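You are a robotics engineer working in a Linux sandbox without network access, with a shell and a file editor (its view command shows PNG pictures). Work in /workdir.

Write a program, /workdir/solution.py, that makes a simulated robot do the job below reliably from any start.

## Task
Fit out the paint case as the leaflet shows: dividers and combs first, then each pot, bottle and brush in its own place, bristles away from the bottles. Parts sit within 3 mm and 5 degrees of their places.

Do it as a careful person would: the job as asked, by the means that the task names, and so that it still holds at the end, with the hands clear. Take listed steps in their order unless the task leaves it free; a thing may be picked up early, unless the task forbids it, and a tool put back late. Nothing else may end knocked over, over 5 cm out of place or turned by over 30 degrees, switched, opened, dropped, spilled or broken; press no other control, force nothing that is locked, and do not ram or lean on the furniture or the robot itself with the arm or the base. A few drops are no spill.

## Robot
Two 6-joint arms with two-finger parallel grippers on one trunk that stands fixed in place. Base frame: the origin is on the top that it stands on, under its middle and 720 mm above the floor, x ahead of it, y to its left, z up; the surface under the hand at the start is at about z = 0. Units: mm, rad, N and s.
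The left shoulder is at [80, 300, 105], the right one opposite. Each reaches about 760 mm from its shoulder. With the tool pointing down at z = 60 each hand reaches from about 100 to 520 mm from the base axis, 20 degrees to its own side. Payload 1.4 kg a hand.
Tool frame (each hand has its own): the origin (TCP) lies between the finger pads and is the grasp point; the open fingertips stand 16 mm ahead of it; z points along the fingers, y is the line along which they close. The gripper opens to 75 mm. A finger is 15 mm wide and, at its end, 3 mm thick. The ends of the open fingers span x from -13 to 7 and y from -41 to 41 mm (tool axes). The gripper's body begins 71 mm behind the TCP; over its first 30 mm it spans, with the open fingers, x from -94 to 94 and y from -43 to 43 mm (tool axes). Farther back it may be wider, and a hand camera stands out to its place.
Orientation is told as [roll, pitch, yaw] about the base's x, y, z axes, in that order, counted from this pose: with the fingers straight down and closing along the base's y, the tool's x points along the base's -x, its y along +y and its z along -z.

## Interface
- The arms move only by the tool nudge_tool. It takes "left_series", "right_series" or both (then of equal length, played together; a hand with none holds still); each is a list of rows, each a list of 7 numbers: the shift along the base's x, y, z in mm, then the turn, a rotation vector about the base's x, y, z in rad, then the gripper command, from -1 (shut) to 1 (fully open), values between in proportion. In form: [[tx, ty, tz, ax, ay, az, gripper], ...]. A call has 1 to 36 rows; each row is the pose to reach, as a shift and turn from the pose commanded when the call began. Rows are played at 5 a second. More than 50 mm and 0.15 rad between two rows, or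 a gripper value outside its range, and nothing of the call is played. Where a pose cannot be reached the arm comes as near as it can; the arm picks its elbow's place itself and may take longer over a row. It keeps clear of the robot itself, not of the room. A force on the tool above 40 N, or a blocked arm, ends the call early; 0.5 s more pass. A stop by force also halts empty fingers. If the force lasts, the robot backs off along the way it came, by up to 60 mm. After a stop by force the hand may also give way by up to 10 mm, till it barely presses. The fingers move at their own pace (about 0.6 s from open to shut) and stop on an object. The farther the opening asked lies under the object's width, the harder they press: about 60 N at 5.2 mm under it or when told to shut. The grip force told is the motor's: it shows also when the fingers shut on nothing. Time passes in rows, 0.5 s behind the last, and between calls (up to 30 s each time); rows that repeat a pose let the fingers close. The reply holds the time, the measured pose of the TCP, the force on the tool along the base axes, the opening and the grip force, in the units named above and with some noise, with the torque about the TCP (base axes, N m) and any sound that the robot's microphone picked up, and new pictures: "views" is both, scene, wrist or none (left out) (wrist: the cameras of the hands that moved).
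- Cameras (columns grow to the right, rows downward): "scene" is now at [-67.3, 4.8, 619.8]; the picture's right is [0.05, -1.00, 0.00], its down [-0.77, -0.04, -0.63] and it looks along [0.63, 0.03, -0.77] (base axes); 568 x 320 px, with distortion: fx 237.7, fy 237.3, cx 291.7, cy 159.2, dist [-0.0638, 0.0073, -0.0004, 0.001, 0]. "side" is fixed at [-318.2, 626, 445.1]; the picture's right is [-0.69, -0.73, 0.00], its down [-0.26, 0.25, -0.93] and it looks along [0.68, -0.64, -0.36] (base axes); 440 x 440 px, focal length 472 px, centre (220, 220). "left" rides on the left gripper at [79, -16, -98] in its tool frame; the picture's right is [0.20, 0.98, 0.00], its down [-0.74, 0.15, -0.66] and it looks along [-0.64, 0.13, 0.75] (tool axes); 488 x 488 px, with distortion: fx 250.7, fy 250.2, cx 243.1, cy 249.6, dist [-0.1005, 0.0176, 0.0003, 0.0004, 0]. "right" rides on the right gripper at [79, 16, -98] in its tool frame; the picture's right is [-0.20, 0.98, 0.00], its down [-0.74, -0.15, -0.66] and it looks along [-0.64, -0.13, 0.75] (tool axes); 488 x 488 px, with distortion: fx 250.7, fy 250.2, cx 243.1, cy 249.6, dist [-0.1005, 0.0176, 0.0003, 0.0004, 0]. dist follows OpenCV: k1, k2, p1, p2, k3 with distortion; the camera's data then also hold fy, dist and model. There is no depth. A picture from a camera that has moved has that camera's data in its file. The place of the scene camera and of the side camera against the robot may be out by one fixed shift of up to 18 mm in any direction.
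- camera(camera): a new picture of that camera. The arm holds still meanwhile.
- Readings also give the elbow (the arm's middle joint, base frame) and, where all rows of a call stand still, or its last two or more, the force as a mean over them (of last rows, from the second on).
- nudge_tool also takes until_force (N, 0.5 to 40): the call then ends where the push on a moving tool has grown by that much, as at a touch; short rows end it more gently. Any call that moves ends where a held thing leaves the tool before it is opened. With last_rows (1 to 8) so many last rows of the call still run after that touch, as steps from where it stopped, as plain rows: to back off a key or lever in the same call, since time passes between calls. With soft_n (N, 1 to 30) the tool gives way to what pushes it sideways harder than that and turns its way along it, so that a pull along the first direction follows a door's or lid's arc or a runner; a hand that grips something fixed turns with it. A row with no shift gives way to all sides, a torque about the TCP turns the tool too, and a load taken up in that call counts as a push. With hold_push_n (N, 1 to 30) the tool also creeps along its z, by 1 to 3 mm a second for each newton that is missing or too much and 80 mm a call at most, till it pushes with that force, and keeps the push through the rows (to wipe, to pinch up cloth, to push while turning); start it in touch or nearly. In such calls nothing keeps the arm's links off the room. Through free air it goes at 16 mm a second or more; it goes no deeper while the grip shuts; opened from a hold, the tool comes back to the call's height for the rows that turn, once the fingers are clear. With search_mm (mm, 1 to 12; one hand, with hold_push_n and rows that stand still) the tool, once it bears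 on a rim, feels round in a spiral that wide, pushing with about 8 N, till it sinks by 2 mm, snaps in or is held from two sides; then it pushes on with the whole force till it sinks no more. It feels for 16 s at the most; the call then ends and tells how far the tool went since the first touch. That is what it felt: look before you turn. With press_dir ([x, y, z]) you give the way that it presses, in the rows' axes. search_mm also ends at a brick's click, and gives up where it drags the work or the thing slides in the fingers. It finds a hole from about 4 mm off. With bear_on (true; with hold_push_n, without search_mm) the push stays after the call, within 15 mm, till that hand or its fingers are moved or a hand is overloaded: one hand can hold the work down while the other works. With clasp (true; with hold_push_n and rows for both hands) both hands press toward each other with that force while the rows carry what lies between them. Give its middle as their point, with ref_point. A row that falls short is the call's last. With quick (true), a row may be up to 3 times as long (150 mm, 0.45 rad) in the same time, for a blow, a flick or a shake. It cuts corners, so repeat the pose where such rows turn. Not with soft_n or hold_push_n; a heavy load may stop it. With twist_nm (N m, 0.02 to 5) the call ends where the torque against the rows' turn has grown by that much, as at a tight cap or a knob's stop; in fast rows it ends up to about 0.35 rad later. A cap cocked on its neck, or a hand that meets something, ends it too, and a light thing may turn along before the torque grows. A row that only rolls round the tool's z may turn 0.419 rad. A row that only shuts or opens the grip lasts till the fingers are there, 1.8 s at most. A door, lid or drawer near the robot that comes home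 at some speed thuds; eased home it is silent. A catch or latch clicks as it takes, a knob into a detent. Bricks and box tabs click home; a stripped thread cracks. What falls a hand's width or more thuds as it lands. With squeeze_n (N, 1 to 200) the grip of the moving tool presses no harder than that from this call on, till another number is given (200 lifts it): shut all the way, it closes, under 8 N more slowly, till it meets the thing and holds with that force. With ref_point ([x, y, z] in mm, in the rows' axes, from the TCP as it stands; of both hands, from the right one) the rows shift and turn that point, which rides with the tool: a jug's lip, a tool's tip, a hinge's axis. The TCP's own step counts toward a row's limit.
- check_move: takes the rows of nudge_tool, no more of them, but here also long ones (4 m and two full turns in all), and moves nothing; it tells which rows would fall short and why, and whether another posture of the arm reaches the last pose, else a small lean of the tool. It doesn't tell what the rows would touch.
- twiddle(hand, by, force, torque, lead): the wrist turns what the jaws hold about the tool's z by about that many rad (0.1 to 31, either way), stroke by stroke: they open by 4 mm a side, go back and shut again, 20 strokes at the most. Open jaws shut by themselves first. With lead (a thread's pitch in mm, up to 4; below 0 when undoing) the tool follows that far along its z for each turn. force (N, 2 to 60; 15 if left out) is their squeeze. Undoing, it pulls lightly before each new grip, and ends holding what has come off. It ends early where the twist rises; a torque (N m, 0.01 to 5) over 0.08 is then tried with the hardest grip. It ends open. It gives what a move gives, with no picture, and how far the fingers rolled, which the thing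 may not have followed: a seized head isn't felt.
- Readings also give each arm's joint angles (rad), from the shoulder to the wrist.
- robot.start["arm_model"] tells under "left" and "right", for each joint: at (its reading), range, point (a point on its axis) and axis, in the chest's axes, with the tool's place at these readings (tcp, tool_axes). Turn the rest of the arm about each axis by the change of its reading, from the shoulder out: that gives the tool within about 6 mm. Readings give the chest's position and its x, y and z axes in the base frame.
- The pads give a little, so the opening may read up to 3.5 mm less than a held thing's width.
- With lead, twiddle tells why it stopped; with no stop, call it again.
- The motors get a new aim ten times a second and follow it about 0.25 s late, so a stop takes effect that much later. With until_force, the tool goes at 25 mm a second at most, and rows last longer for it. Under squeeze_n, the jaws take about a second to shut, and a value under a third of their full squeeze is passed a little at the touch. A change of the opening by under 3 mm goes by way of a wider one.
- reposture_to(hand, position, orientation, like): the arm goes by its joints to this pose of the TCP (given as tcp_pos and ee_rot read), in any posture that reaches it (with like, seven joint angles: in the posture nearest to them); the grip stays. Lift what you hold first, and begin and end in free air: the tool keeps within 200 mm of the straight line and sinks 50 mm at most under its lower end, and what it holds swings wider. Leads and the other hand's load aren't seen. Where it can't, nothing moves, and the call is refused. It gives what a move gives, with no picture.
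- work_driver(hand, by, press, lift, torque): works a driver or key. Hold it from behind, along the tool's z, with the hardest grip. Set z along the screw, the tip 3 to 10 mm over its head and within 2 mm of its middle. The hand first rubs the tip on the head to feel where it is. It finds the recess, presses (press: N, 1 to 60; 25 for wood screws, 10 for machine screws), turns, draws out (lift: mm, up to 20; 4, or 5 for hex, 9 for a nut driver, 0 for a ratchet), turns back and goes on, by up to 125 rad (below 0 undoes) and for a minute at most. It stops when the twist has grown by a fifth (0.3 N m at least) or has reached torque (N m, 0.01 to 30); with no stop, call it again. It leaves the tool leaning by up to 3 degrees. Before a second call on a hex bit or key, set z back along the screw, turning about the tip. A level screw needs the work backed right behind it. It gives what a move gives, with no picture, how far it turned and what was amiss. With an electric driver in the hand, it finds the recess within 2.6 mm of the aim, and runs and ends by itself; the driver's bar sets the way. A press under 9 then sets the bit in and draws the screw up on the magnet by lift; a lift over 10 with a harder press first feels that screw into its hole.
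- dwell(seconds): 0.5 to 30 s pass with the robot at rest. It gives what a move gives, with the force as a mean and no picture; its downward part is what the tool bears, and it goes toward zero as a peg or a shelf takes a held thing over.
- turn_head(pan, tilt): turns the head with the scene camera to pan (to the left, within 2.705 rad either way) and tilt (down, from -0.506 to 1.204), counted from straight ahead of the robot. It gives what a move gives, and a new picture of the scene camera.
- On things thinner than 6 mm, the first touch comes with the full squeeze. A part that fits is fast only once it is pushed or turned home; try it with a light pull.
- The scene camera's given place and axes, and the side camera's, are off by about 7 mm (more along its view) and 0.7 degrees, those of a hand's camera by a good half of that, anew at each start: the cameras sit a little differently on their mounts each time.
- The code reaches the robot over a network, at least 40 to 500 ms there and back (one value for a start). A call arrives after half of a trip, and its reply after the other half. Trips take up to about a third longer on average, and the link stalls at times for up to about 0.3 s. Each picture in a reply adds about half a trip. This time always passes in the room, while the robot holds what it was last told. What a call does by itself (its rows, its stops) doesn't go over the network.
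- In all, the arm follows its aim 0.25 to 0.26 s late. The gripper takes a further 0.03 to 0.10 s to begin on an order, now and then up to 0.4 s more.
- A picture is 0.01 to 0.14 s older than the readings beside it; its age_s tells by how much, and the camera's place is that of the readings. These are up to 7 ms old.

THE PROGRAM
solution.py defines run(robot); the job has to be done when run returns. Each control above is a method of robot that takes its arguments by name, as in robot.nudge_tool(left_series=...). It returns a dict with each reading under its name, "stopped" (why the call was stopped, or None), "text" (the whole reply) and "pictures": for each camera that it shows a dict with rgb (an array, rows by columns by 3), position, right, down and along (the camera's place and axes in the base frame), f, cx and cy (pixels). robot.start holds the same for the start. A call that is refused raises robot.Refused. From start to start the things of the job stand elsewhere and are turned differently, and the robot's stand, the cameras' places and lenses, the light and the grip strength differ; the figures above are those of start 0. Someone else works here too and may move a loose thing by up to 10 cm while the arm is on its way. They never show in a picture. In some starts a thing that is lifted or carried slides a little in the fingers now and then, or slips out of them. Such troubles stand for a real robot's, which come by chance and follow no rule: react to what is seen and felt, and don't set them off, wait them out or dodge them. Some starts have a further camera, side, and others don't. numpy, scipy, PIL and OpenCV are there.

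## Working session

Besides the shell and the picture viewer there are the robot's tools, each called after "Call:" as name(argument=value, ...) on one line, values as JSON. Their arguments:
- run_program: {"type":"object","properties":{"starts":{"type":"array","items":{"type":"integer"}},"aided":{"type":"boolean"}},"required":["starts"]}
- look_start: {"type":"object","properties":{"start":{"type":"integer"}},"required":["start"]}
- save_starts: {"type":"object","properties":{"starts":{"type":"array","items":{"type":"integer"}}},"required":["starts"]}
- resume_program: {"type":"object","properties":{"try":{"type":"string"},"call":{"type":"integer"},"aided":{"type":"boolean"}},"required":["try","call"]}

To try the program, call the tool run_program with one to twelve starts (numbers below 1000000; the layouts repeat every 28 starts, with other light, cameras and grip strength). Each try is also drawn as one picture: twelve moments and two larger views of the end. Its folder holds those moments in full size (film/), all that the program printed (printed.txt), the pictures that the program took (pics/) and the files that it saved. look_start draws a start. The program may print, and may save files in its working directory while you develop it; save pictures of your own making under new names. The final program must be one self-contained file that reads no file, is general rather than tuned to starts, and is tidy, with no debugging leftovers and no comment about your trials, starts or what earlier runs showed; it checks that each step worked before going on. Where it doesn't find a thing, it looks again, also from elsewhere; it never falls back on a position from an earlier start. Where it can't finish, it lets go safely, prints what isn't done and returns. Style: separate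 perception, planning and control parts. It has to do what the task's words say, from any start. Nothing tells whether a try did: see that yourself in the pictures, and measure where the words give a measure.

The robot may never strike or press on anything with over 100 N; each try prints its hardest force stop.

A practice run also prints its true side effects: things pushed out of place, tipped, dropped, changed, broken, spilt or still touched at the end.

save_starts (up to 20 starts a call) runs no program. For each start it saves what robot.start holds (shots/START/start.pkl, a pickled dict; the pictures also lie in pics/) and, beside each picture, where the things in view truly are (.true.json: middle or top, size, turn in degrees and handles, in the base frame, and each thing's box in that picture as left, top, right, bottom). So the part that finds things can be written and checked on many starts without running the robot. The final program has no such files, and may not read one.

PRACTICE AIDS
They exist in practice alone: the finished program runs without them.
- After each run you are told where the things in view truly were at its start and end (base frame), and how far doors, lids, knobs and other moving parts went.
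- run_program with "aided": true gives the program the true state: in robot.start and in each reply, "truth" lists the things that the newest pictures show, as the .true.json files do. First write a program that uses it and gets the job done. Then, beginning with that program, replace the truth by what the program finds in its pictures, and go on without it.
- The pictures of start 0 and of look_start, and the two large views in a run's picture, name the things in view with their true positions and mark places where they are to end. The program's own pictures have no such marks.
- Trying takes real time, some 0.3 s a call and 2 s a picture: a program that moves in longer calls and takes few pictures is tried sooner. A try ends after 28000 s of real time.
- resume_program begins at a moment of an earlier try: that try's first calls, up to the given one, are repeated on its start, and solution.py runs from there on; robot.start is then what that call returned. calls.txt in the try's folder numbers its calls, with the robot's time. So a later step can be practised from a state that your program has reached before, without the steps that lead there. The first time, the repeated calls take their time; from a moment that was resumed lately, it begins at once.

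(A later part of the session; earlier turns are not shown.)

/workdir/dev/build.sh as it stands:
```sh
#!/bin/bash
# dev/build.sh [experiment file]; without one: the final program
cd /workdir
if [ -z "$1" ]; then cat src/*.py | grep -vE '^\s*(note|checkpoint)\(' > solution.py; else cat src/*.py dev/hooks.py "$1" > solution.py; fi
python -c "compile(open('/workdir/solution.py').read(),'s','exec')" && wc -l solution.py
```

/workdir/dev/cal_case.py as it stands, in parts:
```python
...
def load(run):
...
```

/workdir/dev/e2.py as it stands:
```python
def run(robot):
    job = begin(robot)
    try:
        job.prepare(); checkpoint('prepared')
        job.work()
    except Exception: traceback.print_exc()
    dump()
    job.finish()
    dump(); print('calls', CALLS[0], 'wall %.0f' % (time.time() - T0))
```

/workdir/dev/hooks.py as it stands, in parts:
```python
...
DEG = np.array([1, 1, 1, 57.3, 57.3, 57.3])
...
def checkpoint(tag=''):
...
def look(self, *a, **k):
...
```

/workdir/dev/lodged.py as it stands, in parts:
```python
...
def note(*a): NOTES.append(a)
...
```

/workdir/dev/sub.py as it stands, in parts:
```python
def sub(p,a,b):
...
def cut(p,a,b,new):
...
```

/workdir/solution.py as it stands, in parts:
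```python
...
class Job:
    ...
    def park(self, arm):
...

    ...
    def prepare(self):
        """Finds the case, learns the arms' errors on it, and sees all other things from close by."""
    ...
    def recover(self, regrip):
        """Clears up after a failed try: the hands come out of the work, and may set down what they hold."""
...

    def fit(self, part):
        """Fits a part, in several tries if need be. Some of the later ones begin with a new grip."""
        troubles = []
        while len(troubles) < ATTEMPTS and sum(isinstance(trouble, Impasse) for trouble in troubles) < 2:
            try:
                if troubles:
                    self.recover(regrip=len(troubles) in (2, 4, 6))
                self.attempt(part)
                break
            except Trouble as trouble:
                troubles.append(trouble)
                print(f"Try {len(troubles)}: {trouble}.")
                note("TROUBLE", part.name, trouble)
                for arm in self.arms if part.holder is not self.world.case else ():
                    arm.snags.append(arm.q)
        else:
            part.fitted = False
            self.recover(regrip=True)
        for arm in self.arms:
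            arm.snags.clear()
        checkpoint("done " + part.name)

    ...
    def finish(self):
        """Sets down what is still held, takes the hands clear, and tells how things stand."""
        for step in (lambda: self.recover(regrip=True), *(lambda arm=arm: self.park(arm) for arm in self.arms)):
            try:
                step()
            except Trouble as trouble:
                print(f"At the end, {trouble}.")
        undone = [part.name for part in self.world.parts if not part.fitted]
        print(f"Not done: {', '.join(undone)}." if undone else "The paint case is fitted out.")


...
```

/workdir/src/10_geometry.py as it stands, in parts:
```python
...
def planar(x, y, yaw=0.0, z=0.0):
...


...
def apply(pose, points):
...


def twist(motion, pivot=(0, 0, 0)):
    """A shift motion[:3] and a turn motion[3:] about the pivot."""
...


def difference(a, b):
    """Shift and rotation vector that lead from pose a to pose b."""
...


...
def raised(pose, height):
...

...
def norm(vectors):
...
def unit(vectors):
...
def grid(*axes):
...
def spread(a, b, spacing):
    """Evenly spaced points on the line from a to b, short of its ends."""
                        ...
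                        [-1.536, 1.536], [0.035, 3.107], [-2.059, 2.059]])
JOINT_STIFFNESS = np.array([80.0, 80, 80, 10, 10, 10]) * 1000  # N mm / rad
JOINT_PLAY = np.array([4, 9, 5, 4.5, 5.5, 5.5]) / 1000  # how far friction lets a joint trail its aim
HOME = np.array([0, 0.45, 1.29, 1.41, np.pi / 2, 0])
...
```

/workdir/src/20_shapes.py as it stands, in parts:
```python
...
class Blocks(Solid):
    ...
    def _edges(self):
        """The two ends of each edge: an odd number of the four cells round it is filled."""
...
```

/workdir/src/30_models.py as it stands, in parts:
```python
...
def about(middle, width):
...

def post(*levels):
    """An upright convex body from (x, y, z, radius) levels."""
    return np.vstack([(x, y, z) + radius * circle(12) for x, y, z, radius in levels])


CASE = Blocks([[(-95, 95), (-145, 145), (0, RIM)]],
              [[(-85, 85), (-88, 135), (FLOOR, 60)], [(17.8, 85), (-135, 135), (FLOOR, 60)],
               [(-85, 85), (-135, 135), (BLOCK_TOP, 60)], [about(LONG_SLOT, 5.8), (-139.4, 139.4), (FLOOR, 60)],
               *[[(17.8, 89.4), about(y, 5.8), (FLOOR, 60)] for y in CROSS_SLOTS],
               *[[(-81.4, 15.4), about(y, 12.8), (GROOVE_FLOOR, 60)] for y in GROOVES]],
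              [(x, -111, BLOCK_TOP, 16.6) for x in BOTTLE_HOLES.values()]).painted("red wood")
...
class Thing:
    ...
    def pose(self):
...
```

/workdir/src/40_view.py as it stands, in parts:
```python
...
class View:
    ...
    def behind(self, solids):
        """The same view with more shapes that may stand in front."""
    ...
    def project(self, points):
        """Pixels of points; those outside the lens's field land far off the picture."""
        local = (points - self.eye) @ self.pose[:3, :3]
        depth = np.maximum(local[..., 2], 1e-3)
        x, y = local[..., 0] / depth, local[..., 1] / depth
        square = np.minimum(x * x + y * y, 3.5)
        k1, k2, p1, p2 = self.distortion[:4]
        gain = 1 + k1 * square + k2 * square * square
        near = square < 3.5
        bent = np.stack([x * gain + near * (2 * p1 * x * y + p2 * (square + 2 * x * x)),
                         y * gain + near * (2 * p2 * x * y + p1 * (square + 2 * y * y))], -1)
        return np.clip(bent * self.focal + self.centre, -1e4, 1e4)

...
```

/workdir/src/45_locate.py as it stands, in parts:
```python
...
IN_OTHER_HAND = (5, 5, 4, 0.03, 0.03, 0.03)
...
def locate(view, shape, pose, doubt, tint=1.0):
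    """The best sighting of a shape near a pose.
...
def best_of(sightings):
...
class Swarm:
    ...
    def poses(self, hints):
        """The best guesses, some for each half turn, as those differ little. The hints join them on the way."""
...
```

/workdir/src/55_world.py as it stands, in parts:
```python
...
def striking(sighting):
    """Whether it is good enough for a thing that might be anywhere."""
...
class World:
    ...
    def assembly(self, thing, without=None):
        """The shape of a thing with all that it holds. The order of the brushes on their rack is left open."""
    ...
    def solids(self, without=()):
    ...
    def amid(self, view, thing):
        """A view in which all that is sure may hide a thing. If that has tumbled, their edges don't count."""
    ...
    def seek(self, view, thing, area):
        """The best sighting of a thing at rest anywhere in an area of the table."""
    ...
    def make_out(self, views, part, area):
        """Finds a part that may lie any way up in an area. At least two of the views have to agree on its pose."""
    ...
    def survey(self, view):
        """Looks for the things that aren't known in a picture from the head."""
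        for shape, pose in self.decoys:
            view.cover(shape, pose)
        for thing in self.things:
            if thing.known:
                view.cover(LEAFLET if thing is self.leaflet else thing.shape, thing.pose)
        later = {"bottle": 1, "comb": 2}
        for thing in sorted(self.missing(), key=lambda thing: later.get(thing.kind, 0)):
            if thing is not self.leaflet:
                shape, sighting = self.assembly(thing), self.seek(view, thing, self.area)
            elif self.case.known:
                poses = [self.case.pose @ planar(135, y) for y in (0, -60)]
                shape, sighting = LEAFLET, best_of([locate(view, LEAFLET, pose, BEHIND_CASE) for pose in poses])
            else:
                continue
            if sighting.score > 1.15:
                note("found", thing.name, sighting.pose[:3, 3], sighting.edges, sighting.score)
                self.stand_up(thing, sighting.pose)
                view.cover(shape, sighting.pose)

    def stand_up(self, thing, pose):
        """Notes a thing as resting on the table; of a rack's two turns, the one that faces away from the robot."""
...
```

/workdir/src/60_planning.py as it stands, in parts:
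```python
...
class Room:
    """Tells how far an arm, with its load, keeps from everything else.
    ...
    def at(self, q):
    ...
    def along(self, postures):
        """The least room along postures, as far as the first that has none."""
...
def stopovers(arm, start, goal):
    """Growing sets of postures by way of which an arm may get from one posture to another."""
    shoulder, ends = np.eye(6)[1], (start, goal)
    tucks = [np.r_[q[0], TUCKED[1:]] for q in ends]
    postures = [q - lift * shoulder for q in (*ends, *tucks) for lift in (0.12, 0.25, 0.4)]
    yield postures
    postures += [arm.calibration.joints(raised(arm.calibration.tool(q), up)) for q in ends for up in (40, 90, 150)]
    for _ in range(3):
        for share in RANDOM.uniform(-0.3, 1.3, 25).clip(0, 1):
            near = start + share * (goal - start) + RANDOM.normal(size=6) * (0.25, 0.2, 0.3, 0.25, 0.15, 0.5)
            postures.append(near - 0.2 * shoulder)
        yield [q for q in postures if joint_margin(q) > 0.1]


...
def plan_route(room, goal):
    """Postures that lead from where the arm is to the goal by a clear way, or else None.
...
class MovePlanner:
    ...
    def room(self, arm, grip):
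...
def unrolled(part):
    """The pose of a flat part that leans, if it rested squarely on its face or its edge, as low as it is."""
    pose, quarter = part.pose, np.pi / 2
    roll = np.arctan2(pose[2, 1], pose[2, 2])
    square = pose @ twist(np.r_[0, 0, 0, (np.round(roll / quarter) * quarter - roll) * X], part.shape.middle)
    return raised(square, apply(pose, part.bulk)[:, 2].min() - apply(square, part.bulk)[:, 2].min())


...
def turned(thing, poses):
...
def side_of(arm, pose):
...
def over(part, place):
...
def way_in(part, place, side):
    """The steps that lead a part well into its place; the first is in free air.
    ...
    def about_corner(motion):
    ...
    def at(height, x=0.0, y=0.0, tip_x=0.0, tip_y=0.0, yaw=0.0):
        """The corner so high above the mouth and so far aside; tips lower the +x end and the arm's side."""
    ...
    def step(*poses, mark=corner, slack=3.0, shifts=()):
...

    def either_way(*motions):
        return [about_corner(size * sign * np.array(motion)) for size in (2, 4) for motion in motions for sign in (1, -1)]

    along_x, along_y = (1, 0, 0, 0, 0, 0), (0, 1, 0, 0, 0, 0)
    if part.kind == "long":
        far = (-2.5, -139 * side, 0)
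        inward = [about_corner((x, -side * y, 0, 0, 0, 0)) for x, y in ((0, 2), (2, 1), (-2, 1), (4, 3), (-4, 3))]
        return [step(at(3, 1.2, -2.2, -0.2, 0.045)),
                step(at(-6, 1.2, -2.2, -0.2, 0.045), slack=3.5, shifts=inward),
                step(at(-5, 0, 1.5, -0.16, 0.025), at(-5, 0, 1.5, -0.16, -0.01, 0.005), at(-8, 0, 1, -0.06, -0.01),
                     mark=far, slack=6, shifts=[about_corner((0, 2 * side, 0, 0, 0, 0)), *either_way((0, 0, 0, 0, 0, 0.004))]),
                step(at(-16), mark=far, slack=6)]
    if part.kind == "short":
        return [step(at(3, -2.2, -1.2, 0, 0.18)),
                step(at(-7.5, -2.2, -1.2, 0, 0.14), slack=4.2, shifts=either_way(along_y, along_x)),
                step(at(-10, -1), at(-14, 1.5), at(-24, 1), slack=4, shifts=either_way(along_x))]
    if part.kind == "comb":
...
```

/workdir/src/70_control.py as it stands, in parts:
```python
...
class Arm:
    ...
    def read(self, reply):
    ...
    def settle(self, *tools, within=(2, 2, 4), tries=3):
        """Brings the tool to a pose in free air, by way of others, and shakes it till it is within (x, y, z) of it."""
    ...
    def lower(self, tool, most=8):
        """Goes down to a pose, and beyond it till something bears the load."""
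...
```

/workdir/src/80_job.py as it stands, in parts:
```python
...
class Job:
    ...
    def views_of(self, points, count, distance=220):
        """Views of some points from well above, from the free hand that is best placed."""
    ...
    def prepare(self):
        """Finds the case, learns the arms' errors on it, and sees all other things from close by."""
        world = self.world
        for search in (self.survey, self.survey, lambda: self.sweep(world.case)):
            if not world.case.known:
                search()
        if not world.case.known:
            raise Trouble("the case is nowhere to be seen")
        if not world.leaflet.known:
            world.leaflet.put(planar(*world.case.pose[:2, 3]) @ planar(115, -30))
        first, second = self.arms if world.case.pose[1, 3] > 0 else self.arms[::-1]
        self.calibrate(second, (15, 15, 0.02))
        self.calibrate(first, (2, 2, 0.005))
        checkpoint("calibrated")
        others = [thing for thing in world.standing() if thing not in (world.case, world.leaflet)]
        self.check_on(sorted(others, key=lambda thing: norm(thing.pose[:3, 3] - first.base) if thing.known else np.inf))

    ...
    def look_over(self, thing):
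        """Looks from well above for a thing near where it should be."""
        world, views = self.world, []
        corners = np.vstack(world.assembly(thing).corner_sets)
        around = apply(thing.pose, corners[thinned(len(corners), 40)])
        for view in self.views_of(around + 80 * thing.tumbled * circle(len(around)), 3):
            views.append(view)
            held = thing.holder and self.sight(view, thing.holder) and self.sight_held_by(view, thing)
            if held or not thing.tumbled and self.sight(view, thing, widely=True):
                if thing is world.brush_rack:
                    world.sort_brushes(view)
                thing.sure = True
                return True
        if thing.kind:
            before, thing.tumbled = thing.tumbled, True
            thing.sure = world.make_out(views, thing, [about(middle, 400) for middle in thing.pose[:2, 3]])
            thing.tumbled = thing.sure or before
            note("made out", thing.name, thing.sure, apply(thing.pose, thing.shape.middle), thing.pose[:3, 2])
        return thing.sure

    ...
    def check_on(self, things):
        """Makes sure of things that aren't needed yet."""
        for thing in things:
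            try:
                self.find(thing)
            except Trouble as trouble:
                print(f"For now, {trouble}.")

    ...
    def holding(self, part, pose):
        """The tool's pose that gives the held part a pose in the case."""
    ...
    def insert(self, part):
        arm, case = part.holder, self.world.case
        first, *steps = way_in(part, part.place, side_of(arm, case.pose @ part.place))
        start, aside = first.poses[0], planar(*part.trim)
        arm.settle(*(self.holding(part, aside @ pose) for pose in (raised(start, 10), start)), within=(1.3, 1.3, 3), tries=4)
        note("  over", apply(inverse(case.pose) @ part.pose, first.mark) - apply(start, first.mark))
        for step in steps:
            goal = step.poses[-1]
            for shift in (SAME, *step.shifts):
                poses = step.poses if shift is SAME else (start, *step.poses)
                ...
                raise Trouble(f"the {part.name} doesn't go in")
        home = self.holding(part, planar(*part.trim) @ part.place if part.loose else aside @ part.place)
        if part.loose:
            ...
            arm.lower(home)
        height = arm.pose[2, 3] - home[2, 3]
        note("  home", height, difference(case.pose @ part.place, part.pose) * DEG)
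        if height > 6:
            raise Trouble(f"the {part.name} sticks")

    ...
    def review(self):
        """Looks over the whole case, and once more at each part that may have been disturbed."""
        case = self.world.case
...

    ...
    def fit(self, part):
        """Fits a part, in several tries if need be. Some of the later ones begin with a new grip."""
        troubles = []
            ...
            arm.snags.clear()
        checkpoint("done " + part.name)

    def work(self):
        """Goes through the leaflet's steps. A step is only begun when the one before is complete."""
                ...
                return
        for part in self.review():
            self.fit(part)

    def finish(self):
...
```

View /workdir/v/a.png

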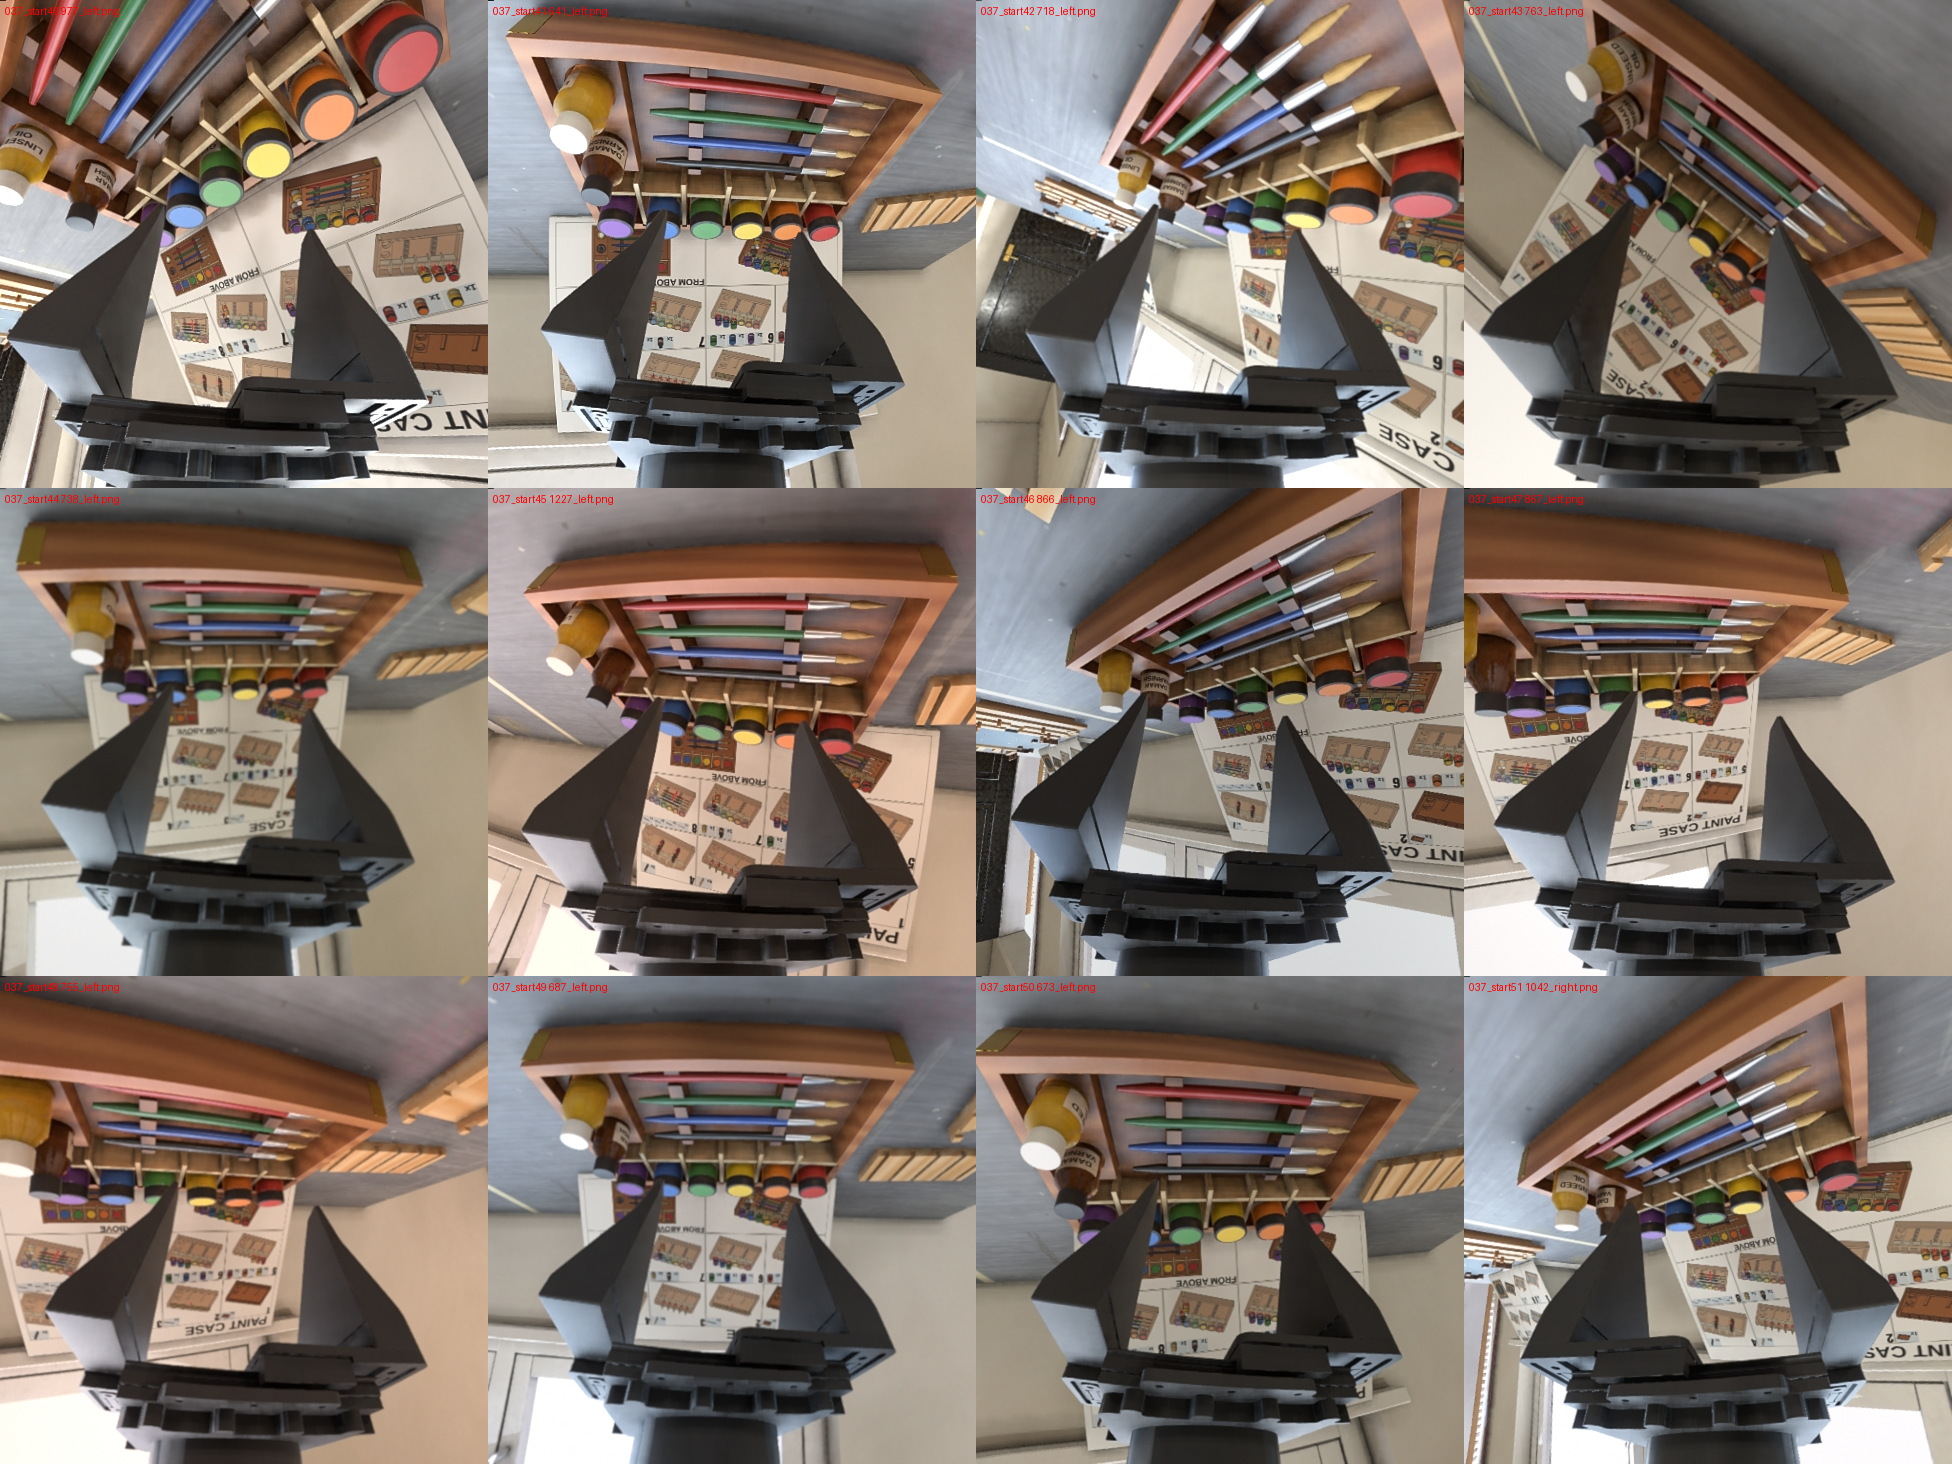

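```bash
cd /workdir && cat > dev/bh.py <<'E'
import sys,glob,re,numpy as np
np.set_printoptions(precision=1,suppress=True,linewidth=200)
rows=[]
for d in sorted(glob.glob('/workdir/runs/'+sys.argv[1]+'_*')):
    home=None
    for l in open(d+'/log.txt'):
        m=re.match(r'\d+ plan .* (left|right) (\S+)',l)
        if m: hand=m[1]; cost=float(m[2])
        m=re.match(r'(\d+) +step \d \[(.*?)\]',l)
        if m: sc=int(m[1]); step=np.array(m[2].split(),float)
        m=re.match(r'(\d+) +home \S+ \[(.*)\]',l)
        if m: home=np.array(m[2].split(),float); n=int(m[1])-sc
        m=re.match(r'(\d+) inspected (\w+ '+sys.argv[2]+r') \[(.*)\]',l)
        if m and home is not None:
            e=np.array(m[3].split(),float); rows.append([int(d[-2:]),hand=='left',cost,n,step[2],*home[:3],*e[:2]]); home=None
a=np.array(rows)
print('start left cost shakes stepz home xyz, measured xy')
if len(sys.argv)>3: print(a[np.argsort(a[:,7])])
for lo,hi in ((-9,1.5),(1.5,2.3),(2.3,3),(3,9)):
    b=a[(a[:,7]>=lo)&(a[:,7]<hi)]
    if len(b): print(lo,hi,len(b),'shakes %.1f'%b[:,3].mean(),'rms home y %.2f'%np.sqrt((b[:,6]**2).mean()),'diff y mean %.2f sd %.2f'%((b[:,9]-b[:,6]).mean(),(b[:,9]-b[:,6]).std()),'rms meas',np.sqrt((b[:,8:]**2).mean(0)))
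E
python dev/bh.py 037 brush 1; python dev/bh.py 037 pot
```

```text
start left cost shakes stepz home xyz, measured xy
[[49.   1.   2.   1.   0.5 -0.1  0.1  0.8 -0.9  0.1]
 [47.   1.   0.5  1.   1.3 -0.5 -0.1  0.8 -0.1 -0.6]
 [45.   1.   0.7  2.   0.5  0.2 -0.1  0.9  0.8  2.4]
 [43.   1.   0.4  1.  -0.  -0.5 -0.6  0.9  0.1 -1. ]
 [44.   1.   3.9  1.   0.7 -0.2 -0.3  0.9  0.2 -0.3]
 [47.   1.   0.3  1.   0.2  0.8  0.   1.   1.1 -0.8]
 [46.   1.   0.3  1.   0.7 -0.4 -0.2  1.1  0.4 -0.3]
 [46.   1.   0.4  1.   0.5  0.4 -0.1  1.3  0.4 -1.4]
 [45.   1.   0.4  1.   0.7 -0.8  0.4  1.3  0.2  0.8]
 [49.   1.   0.4  1.  -1.  -0.3  0.6  1.4  0.1 -0. ]
 [41.   1.   0.4  1.   1.3  0.9  0.4  1.4  0.9 -0.4]
 [46.   1.   0.5  1.   0.1  1.1 -0.   1.5  1.  -1. ]
 [44.   1.   1.2  2.   0.6  0.1  0.2  1.5  0.1  0.5]
 [41.   1.   0.6  1.   0.6 -0.1 -0.4  1.5  0.2 -0.6]
 [40.   1.   0.4  1.   1.   0.7 -0.7  1.5 -0.1 -1.3]
 [50.   1.   0.6  1.   0.8 -0.4 -0.4  1.5  0.6  0.8]
 [40.   1.   1.8  1.   0.6 -0.5  0.4  1.6 -0.6 -1.5]
 [50.   1.   0.6  1.   1.6  0.4  0.1  1.6  0.3  1. ]
 [50.   1.   0.7  1.   1.4  0.3  0.2  1.7  0.2 -0.2]
 [43.   1.   0.4  1.   1.1 -0.2 -0.1  1.8  0.   0. ]
 [45.   1.   0.6  1.   1.  -0.4  0.5  1.8 -0.2  0.4]
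 [44.   1.   0.8  1.   1.3  0.2  0.4  1.8  0.3 -0.1]
 [49.   1.   0.6  1.   1.9  0.6  0.3  1.8  0.3 -0.1]
 [50.   1.   2.1  1.   0.8  0.7 -0.   1.9 -0.4 -0.5]
 [41.   1.   0.4  1.   1.3  0.7 -0.5  2.   0.9 -0.7]
 [45.   1.   0.8  1.   0.9  0.3  0.5  2.   0.8  0.8]
 [43.   1.   0.5  1.   0.8  0.9  0.3  2.   0.9 -0.1]
 [42.   1.   1.9  7.   2.1  0.   1.2  2.  -0.3 -0.1]
 [44.   1.   0.5  1.   1.9 -0.4  0.2  2.1  0.1 -1. ]
 [46.   1.   3.3  1.   1.9 -0.1  1.3  2.2 -0.8  1.6]
 [41.   1.   1.9  7.   2.  -0.5  1.1  2.2 -1.  -0.1]
 [45.   1.   0.4  7.   2.2  0.3 -2.4  2.3  0.7 -3.1]
 [45.   1.   2.1  1.   1.7 -0.1 -0.3  2.3 -0.7  0.6]
 [46.   1.   1.9  7.   2.7  0.1 -1.6  2.4 -1.1 -2.2]
 [47.   1.   0.4  5.   1.8  1.4 -0.6  2.4 -0.  -1. ]
 [47.   1.   1.9  7.   3.   0.4 -1.8  2.5 -0.8 -1.3]
 [43.   1.   2.2  4.   2.5  0.2 -0.3  2.5 -1.6 -1.1]
 [48.   1.   1.   3.   2.4  0.1  0.6  2.6 -0.2 -1. ]
 [51.   1.   0.5  1.   2.   0.2 -0.5  2.6  0.3 -0.8]
 [48.   1.   0.4  7.   2.5  0.9 -0.9  2.7 -0.6 -0.3]
 [51.   0.   0.8  1.   2.3  0.3 -1.   2.8 -0.2 -1.4]
 [48.   1.   1.7  4.   3.   0.4  0.6  2.8 -0.5 -0.9]
 [42.   1.   2.8  1.   2.4  0.3  0.5  2.8  0.9 -0.2]
 [51.   1.   0.2  3.   2.6  0.1 -1.5  2.8 -0.1 -2.9]
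 [51.   0.   1.4  7.   3.3 -0.4  2.8  3.   0.2  2.3]
 [42.   1.   0.5  2.   2.4  0.3 -0.5  3.1  0.4 -2. ]
 [48.   1.   0.5  7.   3.3  0.7 -0.6  3.1 -0.2 -1.1]
 [51.   0.   3.6  7.   2.9  0.5  0.3  3.2  0.1 -0.2]
 [42.   0.   0.2  7.   3.3  0.2  2.6  3.3  0.5  1.1]
 [42.   1.   1.   1.   2.7 -0.6 -0.1  3.3  0.4 -1.7]
 [49.   1.   0.5  1.   2.8 -0.1  0.6  3.4  0.6 -1. ]
 [51.   0.   0.3  7.   3.5  1.   2.4  3.5 -0.8  1. ]
 [51.   1.   1.9  1.   1.6  0.7  0.1  3.5  0.4 -0.8]
 [51.   0.   2.5  7.   3.6  0.3  2.7  3.5  0.9  2.2]
 [42.   1.   0.4  1.   2.9 -0.1 -0.3  3.6  0.2 -2.2]
 [51.   0.   0.4  7.   4.4  0.9 -0.4  3.8 -0.5 -1.3]
 [40.   1.   0.8  7.   3.4  0.6 -1.   3.9  0.3 -1.3]
 [40.   1.   0.4  1.   3.1  0.6  0.1  4.   0.8  0.2]
 [51.   0.   0.6  7.   4.7  1.2  0.4  4.6 -0.3 -1.2]]
-9 1.5 12 shakes 1.1 rms home y 0.32 diff y mean -0.23 sd 0.91 rms meas [0.6 1. ]
1.5 2.3 19 shakes 1.7 rms home y 0.58 diff y mean -0.30 sd 0.74 rms meas [0.5 0.8]
2.3 3 13 shakes 3.9 rms home y 1.15 diff y mean -0.49 sd 0.76 rms meas [0.7 1.6]
3 9 15 shakes 4.7 rms home y 1.41 diff y mean -1.02 sd 0.58 rms meas [0.5 1.4]
start left cost shakes stepz home xyz, measured xy
-9 1.5 68 shakes 1.8 rms home y 0.56 diff y mean 0.34 sd 0.89 rms meas [0.9 1.1]
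1.5 2.3 14 shakes 1.3 rms home y 0.32 diff y mean 0.01 sd 0.94 rms meas [1.3 0.8]
```

```bash
cd /workdir && cat dev/sub.py; cat src/*.py | grep -vE '^\s*(note|checkpoint)\(' > /tmp/final.py; awk 'length>120{print FNR": "length": "$0}' /tmp/final.py; cat > dev/unused.py <<'E'
import ast,re,sys,collections
src=open(sys.argv[1]).read(); tree=ast.parse(src)
words=collections.Counter(re.findall(r'[A-Za-z_]\w*',re.sub(r'""".*?"""','',re.sub(r'  #.*','',src),flags=re.S)))
names=set()
for n in ast.walk(tree):
    if isinstance(n,(ast.FunctionDef,ast.ClassDef)): names.add(n.name)
    if isinstance(n,ast.Name) and isinstance(n.ctx,ast.Store): names.add(n.id)
    if isinstance(n,ast.Attribute) and isinstance(n.ctx,ast.Store): names.add(n.attr)
    if isinstance(n,ast.alias): names.add(n.asname or n.name)
print('once',[n for n in names if words[n]<2])
for f in ast.walk(tree):
    if isinstance(f,ast.FunctionDef):
        st={n.id for n in ast.walk(f) if isinstance(n,ast.Name) and isinstance(n.ctx,ast.Store)}|{a.arg for a in f.args.args}
        ld={n.id for n in ast.walk(f) if isinstance(n,ast.Name) and isinstance(n.ctx,ast.Load)}
        if st-ld-{'_','self'}: print(f.name,st-ld-{'_','self'})
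attrs={n.attr for n in ast.walk(tree) if isinstance(n,ast.Attribute) and isinstance(n.ctx,ast.Store)}-{n.attr for n in ast.walk(tree) if isinstance(n,ast.Attribute) and isinstance(n.ctx,ast.Load)}
print('attrs never read',attrs)
import builtins
defined=names|set(dir(builtins))|{a.arg for n in ast.walk(tree) if isinstance(n,ast.arguments) for a in n.args+n.kwonlyargs+[x for x in (n.vararg,n.kwarg) if x]}|{n.name for n in ast.walk(tree) if isinstance(n,ast.ExceptHandler)}
print('undefined',{n.id for n in ast.walk(tree) if isinstance(n,ast.Name)}-defined)
E
python dev/unused.py /tmp/final.py; wc /tmp/final.py
```

```text
def sub(p,a,b):
    import glob
    p=glob.glob('/workdir/src/'+p+'*')[0]
    s=open(p).read(); assert s.count(a)==1,(p,a,s.count(a)); open(p,'w').write(s.replace(a,b))
def cut(p,a,b,new):
    "replace from the start of a up to the start of b"
    import glob
    p=glob.glob('/workdir/src/'+p+'*')[0]
    s=open(p).read(); assert s.count(a)==1,(p,a,s.count(a)); i=s.index(a); j=len(s) if b is None else s.index(b,i+1); open(p,'w').write(s[:i]+new+s[j:])
263: 122:         rows = [(point, unit(b - a)) for a, b in self._edges() for point in spread(a, b, min(spacing, norm(b - a) / 4.5))]
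1673: 124:         self.entries = {arm: [case @ [place, way_in(part, place, side_of(arm, case @ place))[0].poses[0], over(part, place)]
1710: 123:         """A transfer in one of the ways to a free spot, where the part rests in an attitude and the takers can grip it."""
1755: 122:                 clear = Room(self.world, taker, part.width + part.gap, without=[part], other=(giving, span)).along(taking)
1890: 122:         return [about_corner(size * sign * np.array(motion)) for size in (2, 4) for motion in motions for sign in (1, -1)]
1899: 127:                      mark=far, slack=6, shifts=[about_corner((0, 2 * side, 0, 0, 0, 0)), *either_way((0, 0, 0, 0, 0, 0.004))]),
2129: 121:         route = plan_route(Room(self.world, arm, arm.opening, load, load and load.seat, other=(other.q, other.width)), q)
2191: 128:             views = self.views_of(grid(*(np.linspace(*about(middle, 200), 4) for middle in patch), [10]), 1 + 2 * thing.tumbled)
2259: 121:             sighting = best_of([sighting, world.seek(view, thing, [about(middle, 300) for middle in thing.pose[:2, 3]])])
2266: 121:         return locate(view.behind([(self.world.assembly(part.holder, part), part.holder.pose)]), part.shape, pose, doubt)
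2401: 127:             sighting = locate(taker.look().behind(giver.solids(giver.q, giver.width)), part.shape, part.pose, IN_OTHER_HAND, 0)
2462: 125:         arm.settle(*(self.holding(part, aside @ pose) for pose in (raised(start, 10), start)), within=(1.3, 1.3, 3), tries=4)
once ['JOINT_STIFFNESS']
attrs never read set()
undefined set()
  2636  15834 131644 /tmp/final.py
```

```bash
cd /workdir && cat > /tmp/ed.py <<'E'
import sys; sys.path.insert(0,'/workdir/dev')
from sub import *
sub('10','JOINT_STIFFNESS = np.array([80.0, 80, 80, 10, 10, 10]) * 1000  # N mm / rad\n','')
sub('20','''        rows = [(point, unit(b - a)) for a, b in self._edges() for point in spread(a, b, min(spacing, norm(b - a) / 4.5))]
''','''        rows = [(point, unit(b - a)) for a, b in self._edges()
                for point in spread(a, b, min(spacing, norm(b - a) / 4.5))]
''')
sub('30','''def post(*levels):''','''def square(middle, width):
    """An area of the table, as ((x0, x1), (y0, y1))."""
    return about(middle[0], width), about(middle[1], width)


def post(*levels):''')
sub('40','''        square = np.minimum(x * x + y * y, 3.5)
        k1, k2, p1, p2 = self.distortion[:4]
        gain = 1 + k1 * square + k2 * square * square
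        near = square < 3.5
        bent = np.stack([x * gain + near * (2 * p1 * x * y + p2 * (square + 2 * x * x)),
                         y * gain + near * (2 * p2 * x * y + p1 * (square + 2 * y * y))], -1)
''','''        r2 = np.minimum(x * x + y * y, 3.5)
        k1, k2, p1, p2 = self.distortion[:4]
        gain = 1 + k1 * r2 + k2 * r2 * r2
        near = r2 < 3.5
        bent = np.stack([x * gain + near * (2 * p1 * x * y + p2 * (r2 + 2 * x * x)),
                         y * gain + near * (2 * p2 * x * y + p1 * (r2 + 2 * y * y))], -1)
''')
sub('60','''    square = pose @ twist(np.r_[0, 0, 0, (np.round(roll / quarter) * quarter - roll) * X], part.shape.middle)
    return raised(square, apply(pose, part.bulk)[:, 2].min() - apply(square, part.bulk)[:, 2].min())''','''    even = pose @ twist(np.r_[0, 0, 0, (np.round(roll / quarter) * quarter - roll) * X], part.shape.middle)
    return raised(even, apply(pose, part.bulk)[:, 2].min() - apply(even, part.bulk)[:, 2].min())''')
sub('60','''        self.entries = {arm: [case @ [place, way_in(part, place, side_of(arm, case @ place))[0].poses[0], over(part, place)]
                              for place in turned(part, [part.place])] for arm in arms}
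        self.landmarks = apply(case, CASE.edge_points[::20])
''','''        self.entries = {arm: [self.entry(arm, place) for place in turned(part, [part.place])] for arm in arms}
        self.landmarks = apply(case, CASE.edge_points[::20])

    def entry(self, arm, place):
        """The part's poses in its place, at the mouth, and over it."""
        part, case = self.part, self.world.case.pose
        return case @ [place, way_in(part, place, side_of(arm, case @ place))[0].poses[0], over(part, place)]
''')
sub('60','''"""A transfer in one of the ways to a free spot, where the part rests in an attitude and the takers can grip it."""''',
 '''"""A transfer in one of the ways to a free spot, where the part rests in an attitude for the takers to grip."""''')
sub('60','''                clear = Room(self.world, taker, part.width + part.gap, without=[part], other=(giving, span)).along(taking)
''','''                room = Room(self.world, taker, part.width + part.gap, without=[part], other=(giving, span))
                clear = room.along(taking)
''')
sub('60','''        return [about_corner(size * sign * np.array(motion)) for size in (2, 4) for motion in motions for sign in (1, -1)]
''','''        return [about_corner(size * sign * np.array(motion))
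                for size in (2, 4) for motion in motions for sign in (1, -1)]
''')
sub('60','''        return [step(at(3, 1.2, -2.2, -0.2, 0.045)),
''','''        swung = [about_corner((0, 2 * side, 0, 0, 0, 0)), *either_way((0, 0, 0, 0, 0, 0.004))]
        return [step(at(3, 1.2, -2.2, -0.2, 0.045)),
''')
sub('60','''mark=far, slack=6, shifts=[about_corner((0, 2 * side, 0, 0, 0, 0)), *either_way((0, 0, 0, 0, 0, 0.004))]),''','''mark=far, slack=6, shifts=swung),''')
sub('80','''        route = plan_route(Room(self.world, arm, arm.opening, load, load and load.seat, other=(other.q, other.width)), q)
''','''        room = Room(self.world, arm, arm.opening, load, load and load.seat, other=(other.q, other.width))
        route = plan_route(room, q)
''')
cut('80','''            views = self.views_of(grid(*(np.linspace(*about(middle, 200), 4)''','''            if thing.known:
                note("swept"''','''            points = grid(*np.linspace(*np.transpose(square(patch, 200)), 4).T, [10])
            if thing.tumbled:
                world.make_out(list(self.views_of(points, 3)), thing, square(patch, 400))
            else:
                sighting = best_of([world.seek(world.amid(view, thing), thing, world.area)
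                                    for view in self.views_of(points, 1)])
                if striking(sighting):
                    world.stand_up(thing, sighting.pose)
''')
sub('80','grid(*np.linspace(*np.transpose(square(patch, 200)), 4).T, [10])','grid(*(np.linspace(*span, 4) for span in square(patch, 200)), [10])')
sub('80','world.seek(view, thing, [about(middle, 300) for middle in thing.pose[:2, 3]])','world.seek(view, thing, square(thing.pose[:2, 3], 300))')
sub('80','[about(middle, 400) for middle in thing.pose[:2, 3]]','square(thing.pose[:2, 3], 400)')
sub('80','''        return locate(view.behind([(self.world.assembly(part.holder, part), part.holder.pose)]), part.shape, pose, doubt)
''','''        holder = self.world.assembly(part.holder, part), part.holder.pose
        return locate(view.behind([holder]), part.shape, pose, doubt)
''')
sub('80','''            sighting = locate(taker.look().behind(giver.solids(giver.q, giver.width)), part.shape, part.pose, IN_OTHER_HAND, 0)
''','''            view = taker.look().behind(giver.solids(giver.q, giver.width))
            sighting = locate(view, part.shape, part.pose, IN_OTHER_HAND, tint=0)
''')
sub('80','''        arm.settle(*(self.holding(part, aside @ pose) for pose in (raised(start, 10), start)), within=(1.3, 1.3, 3), tries=4)
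''','''        at_mouth = self.holding(part, aside @ start)
        arm.settle(raised(at_mouth, 10), at_mouth, within=(1.3, 1.3, 3), tries=4)
''')
cut('80','''        home = self.holding(part, planar(*part.trim)''','''        height = arm.pose[2, 3] - home[2, 3]''','''        self.bring_home(part, aside)

    def bring_home(self, part, aside):
        """Pushes a tight part down where it went in. A loose one is centred just clear of what it will rest on."""
        arm = part.holder
        home = self.holding(part, (planar(*part.trim) if part.loose else aside) @ part.place)
        if part.kind == "pot":
            arm.settle(raised(home, 1.2), within=(0.9, 1.1, 3), tries=7)
        elif part.kind == "brush":
            home[2, 3] = max(home[2, 3], arm.pose[2, 3])  # it has touched down already
            arm.settle(raised(home, 1.2), within=(4, 0.7, 3.5), tries=7)
        else:
            arm.lower(home)
''')
sub('80','''difference(case.pose @ part.place, part.pose) * DEG)
        if height > 6:''','''difference(self.world.case.pose @ part.place, part.pose) * DEG)
        if height > 6:''')
sub('80','''        if not world.leaflet.known:
            world.leaflet.put''','''        if not world.leaflet.known:  # even so, the arms keep out of the room behind the case
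            world.leaflet.put''')
sub('80','''        """Fits a part, in several tries if need be. Some of the later ones begin with a new grip."""''','''        """Fits a part, in several tries if need be, and gives their troubles. Some tries begin with a new grip."""''')
sub('80','''            except Trouble as trouble:
                troubles.append(trouble)''','''            except (Trouble, self.robot.Refused) as trouble:
                troubles.append(trouble)''')
sub('80','''        checkpoint("done " + part.name)
''','''        checkpoint("done " + part.name)
        return troubles
''')
sub('80','''        for part in self.review():
            self.fit(part)
''','''        for _ in range(3):
            troubles = [trouble for part in self.review() for trouble in self.fit(part)]
            if not troubles:
                return
''')
sub('80','''        """Looks over the whole case, and once more at each part that may have been disturbed."""''','''        """Looks over the whole case. Gives the pots and brushes that may have been disturbed."""''')
E
python /tmp/ed.py; cat src/90*; grep -n "square" src/*.py
```

```text
def run(robot):
    job = Job(robot)
    try:
        job.prepare()
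        job.work()
    except (Trouble, robot.Refused) as trouble:
        print(f"Giving up: {trouble}.")
    job.finish()
src/10_geometry.py:22:from scipy.optimize import least_squares
src/10_geometry.py:91:    return np.sqrt(np.square(vectors).sum(-1))
src/30_models.py:20:def square(middle, width):
src/50_calibration.py:67:        fitted = least_squares(lambda values: np.r_[misfits(values * doubts).ravel(), values], np.zeros(18),
src/60_planning.py:422:    """The pose of a flat part that leans, if it rested squarely on its face or its edge, as low as it is."""
src/80_job.py:102:            points = grid(*(np.linspace(*span, 4) for span in square(patch, 200)), [10])
src/80_job.py:104:                world.make_out(list(self.views_of(points, 3)), thing, square(patch, 400))
src/80_job.py:174:            sighting = best_of([sighting, world.seek(view, thing, square(thing.pose[:2, 3], 300))])
src/80_job.py:221:            thing.sure = world.make_out(views, thing, square(thing.pose[:2, 3], 400))
```

```bash
cd /workdir && cat > /tmp/ed.py <<'E'
import sys; sys.path.insert(0,'/workdir/dev')
from sub import *
sub('80','''    def fit(self, part):
''','''    def persist(self, step):
        """Carries out a step with empty hands, and begins it anew once or twice if need be."""
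        for _ in range(2):
            try:
                return step()
            except Trouble as trouble:
                print(f"Once more, as {trouble}.")
                self.recover(regrip=False)
        return step()

    def fit(self, part):
''')
sub('80','for part in self.review() for trouble','for part in self.persist(self.review) for trouble')
cut('80','''        for step in (lambda: self.recover(regrip=True)''','''        undone = ''','''        for regrip in (True, True, False):
            try:
                self.recover(regrip)
                for arm in self.arms:
                    self.park(arm)
                break
            except (Trouble, self.robot.Refused) as trouble:
                print(f"At the end, {trouble}.")
''')
sub('90','job.prepare()','job.persist(job.prepare)')
sub('90','except (Trouble, robot.Refused) as trouble:','except Exception as trouble:  # whatever it is, the hands have to be freed and taken clear')
E
python /tmp/ed.py; sed -i 's/job.prepare(); checkpoint/job.persist(job.prepare); checkpoint/' dev/e2.py
dev/build.sh && awk 'length>120{print FNR": "length": "$0}' solution.py; python dev/unused.py solution.py; grep -n "DEG\|note(\|checkpoint\|start [0-9]\|trial\|TODO" solution.py; sed -n '/def insert/,/# ---- checking/p' solution.py; sed -n '/    def recover/,$p' solution.py; dev/build.sh dev/e2.py
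```

```text
2677 solution.py
once []
attrs never read set()
undefined set()
    def insert(self, part):
        arm, case = part.holder, self.world.case
        first, *steps = way_in(part, part.place, side_of(arm, case.pose @ part.place))
        start, aside = first.poses[0], planar(*part.trim)
        at_mouth = self.holding(part, aside @ start)
        arm.settle(raised(at_mouth, 10), at_mouth, within=(1.3, 1.3, 3), tries=4)
        for step in steps:
            goal = step.poses[-1]
            for shift in (SAME, *step.shifts):
                poses = step.poses if shift is SAME else (start, *step.poses)
                arm.work(*(self.holding(part, shift @ aside @ pose) for pose in poses))
                if part.kind == "long":
                    self.follow(part)
                miss = apply(inverse(case.pose) @ part.pose, step.mark) - apply(goal, step.mark)
                if miss[2] < step.slack:
                    start, aside = goal, between(SAME, shift, 0.6) @ aside
                    break
            else:
                raise Trouble(f"the {part.name} doesn't go in")
        self.bring_home(part, aside)

    def bring_home(self, part, aside):
        """Pushes a tight part down where it went in. A loose one is centred just clear of what it will rest on."""
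        arm = part.holder
        home = self.holding(part, (planar(*part.trim) if part.loose else aside) @ part.place)
        if part.kind == "pot":
            arm.settle(raised(home, 1.2), within=(0.9, 1.1, 3), tries=7)
        elif part.kind == "brush":
            home[2, 3] = max(home[2, 3], arm.pose[2, 3])  # it has touched down already
            arm.settle(raised(home, 1.2), within=(4, 0.7, 3.5), tries=7)
        else:
            arm.lower(home)
        height = arm.pose[2, 3] - home[2, 3]
        if height > 6:
            raise Trouble(f"the {part.name} sticks")

    # ---- checking
    def recover(self, regrip):
        """Clears up after a failed try: the hands come out of the work, and may set down what they hold."""
        for arm in self.arms:
            arm.relax()
            self.withdraw(arm)
        for part in self.world.parts:
            if part.holder in self.arms and regrip:
                self.set_down(part, plan_setting_down(self.world, part))

    def persist(self, step):
        """Carries out a step with empty hands, and begins it anew once or twice if need be."""
        for _ in range(2):
            try:
                return step()
            except Trouble as trouble:
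                print(f"Once more, as {trouble}.")
                self.recover(regrip=False)
        return step()

    def fit(self, part):
        """Fits a part, in several tries if need be, and gives their troubles. Some tries begin with a new grip."""
        troubles = []
        while len(troubles) < ATTEMPTS and sum(isinstance(trouble, Impasse) for trouble in troubles) < 2:
            try:
                if troubles:
                    self.recover(regrip=len(troubles) in (2, 4, 6))
                self.attempt(part)
                break
            except (Trouble, self.robot.Refused) as trouble:
                troubles.append(trouble)
                print(f"Try {len(troubles)}: {trouble}.")
                for arm in self.arms if part.holder is not self.world.case else ():
                    arm.snags.append(arm.q)
        else:
            part.fitted = False
            self.recover(regrip=True)
        for arm in self.arms:
            arm.snags.clear()
        return troubles

    def work(self):
        """Goes through the leaflet's steps. A step is only begun when the one before is complete."""
        for kinds in (["long"], ["short", "comb"], ["pot", "bottle", "brush"]):
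            parts = [part for part in self.world.parts if part.kind in kinds]
            for part in parts * 3:
                if not part.fitted:
                    self.fit(part)
            if not all(part.fitted for part in parts):
                return
        for _ in range(3):
            troubles = [trouble for part in self.persist(self.review) for trouble in self.fit(part)]
            if not troubles:
                return

    def finish(self):
        """Sets down what is still held, takes the hands clear, and tells how things stand."""
        for regrip in (True, True, False):
            try:
                self.recover(regrip)
                for arm in self.arms:
                    self.park(arm)
                break
            except (Trouble, self.robot.Refused) as trouble:
                print(f"At the end, {trouble}.")
        undone = [part.name for part in self.world.parts if not part.fitted]
        print(f"Not done: {', '.join(undone)}." if undone else "The paint case is fitted out.")


def run(robot):
    job = Job(robot)
    try:
        job.persist(job.prepare)
        job.work()
    except Exception as trouble:  # whatever it is, the hands have to be freed and taken clear
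        print(f"Giving up: {trouble}.")
    job.finish()
2773 solution.py
```

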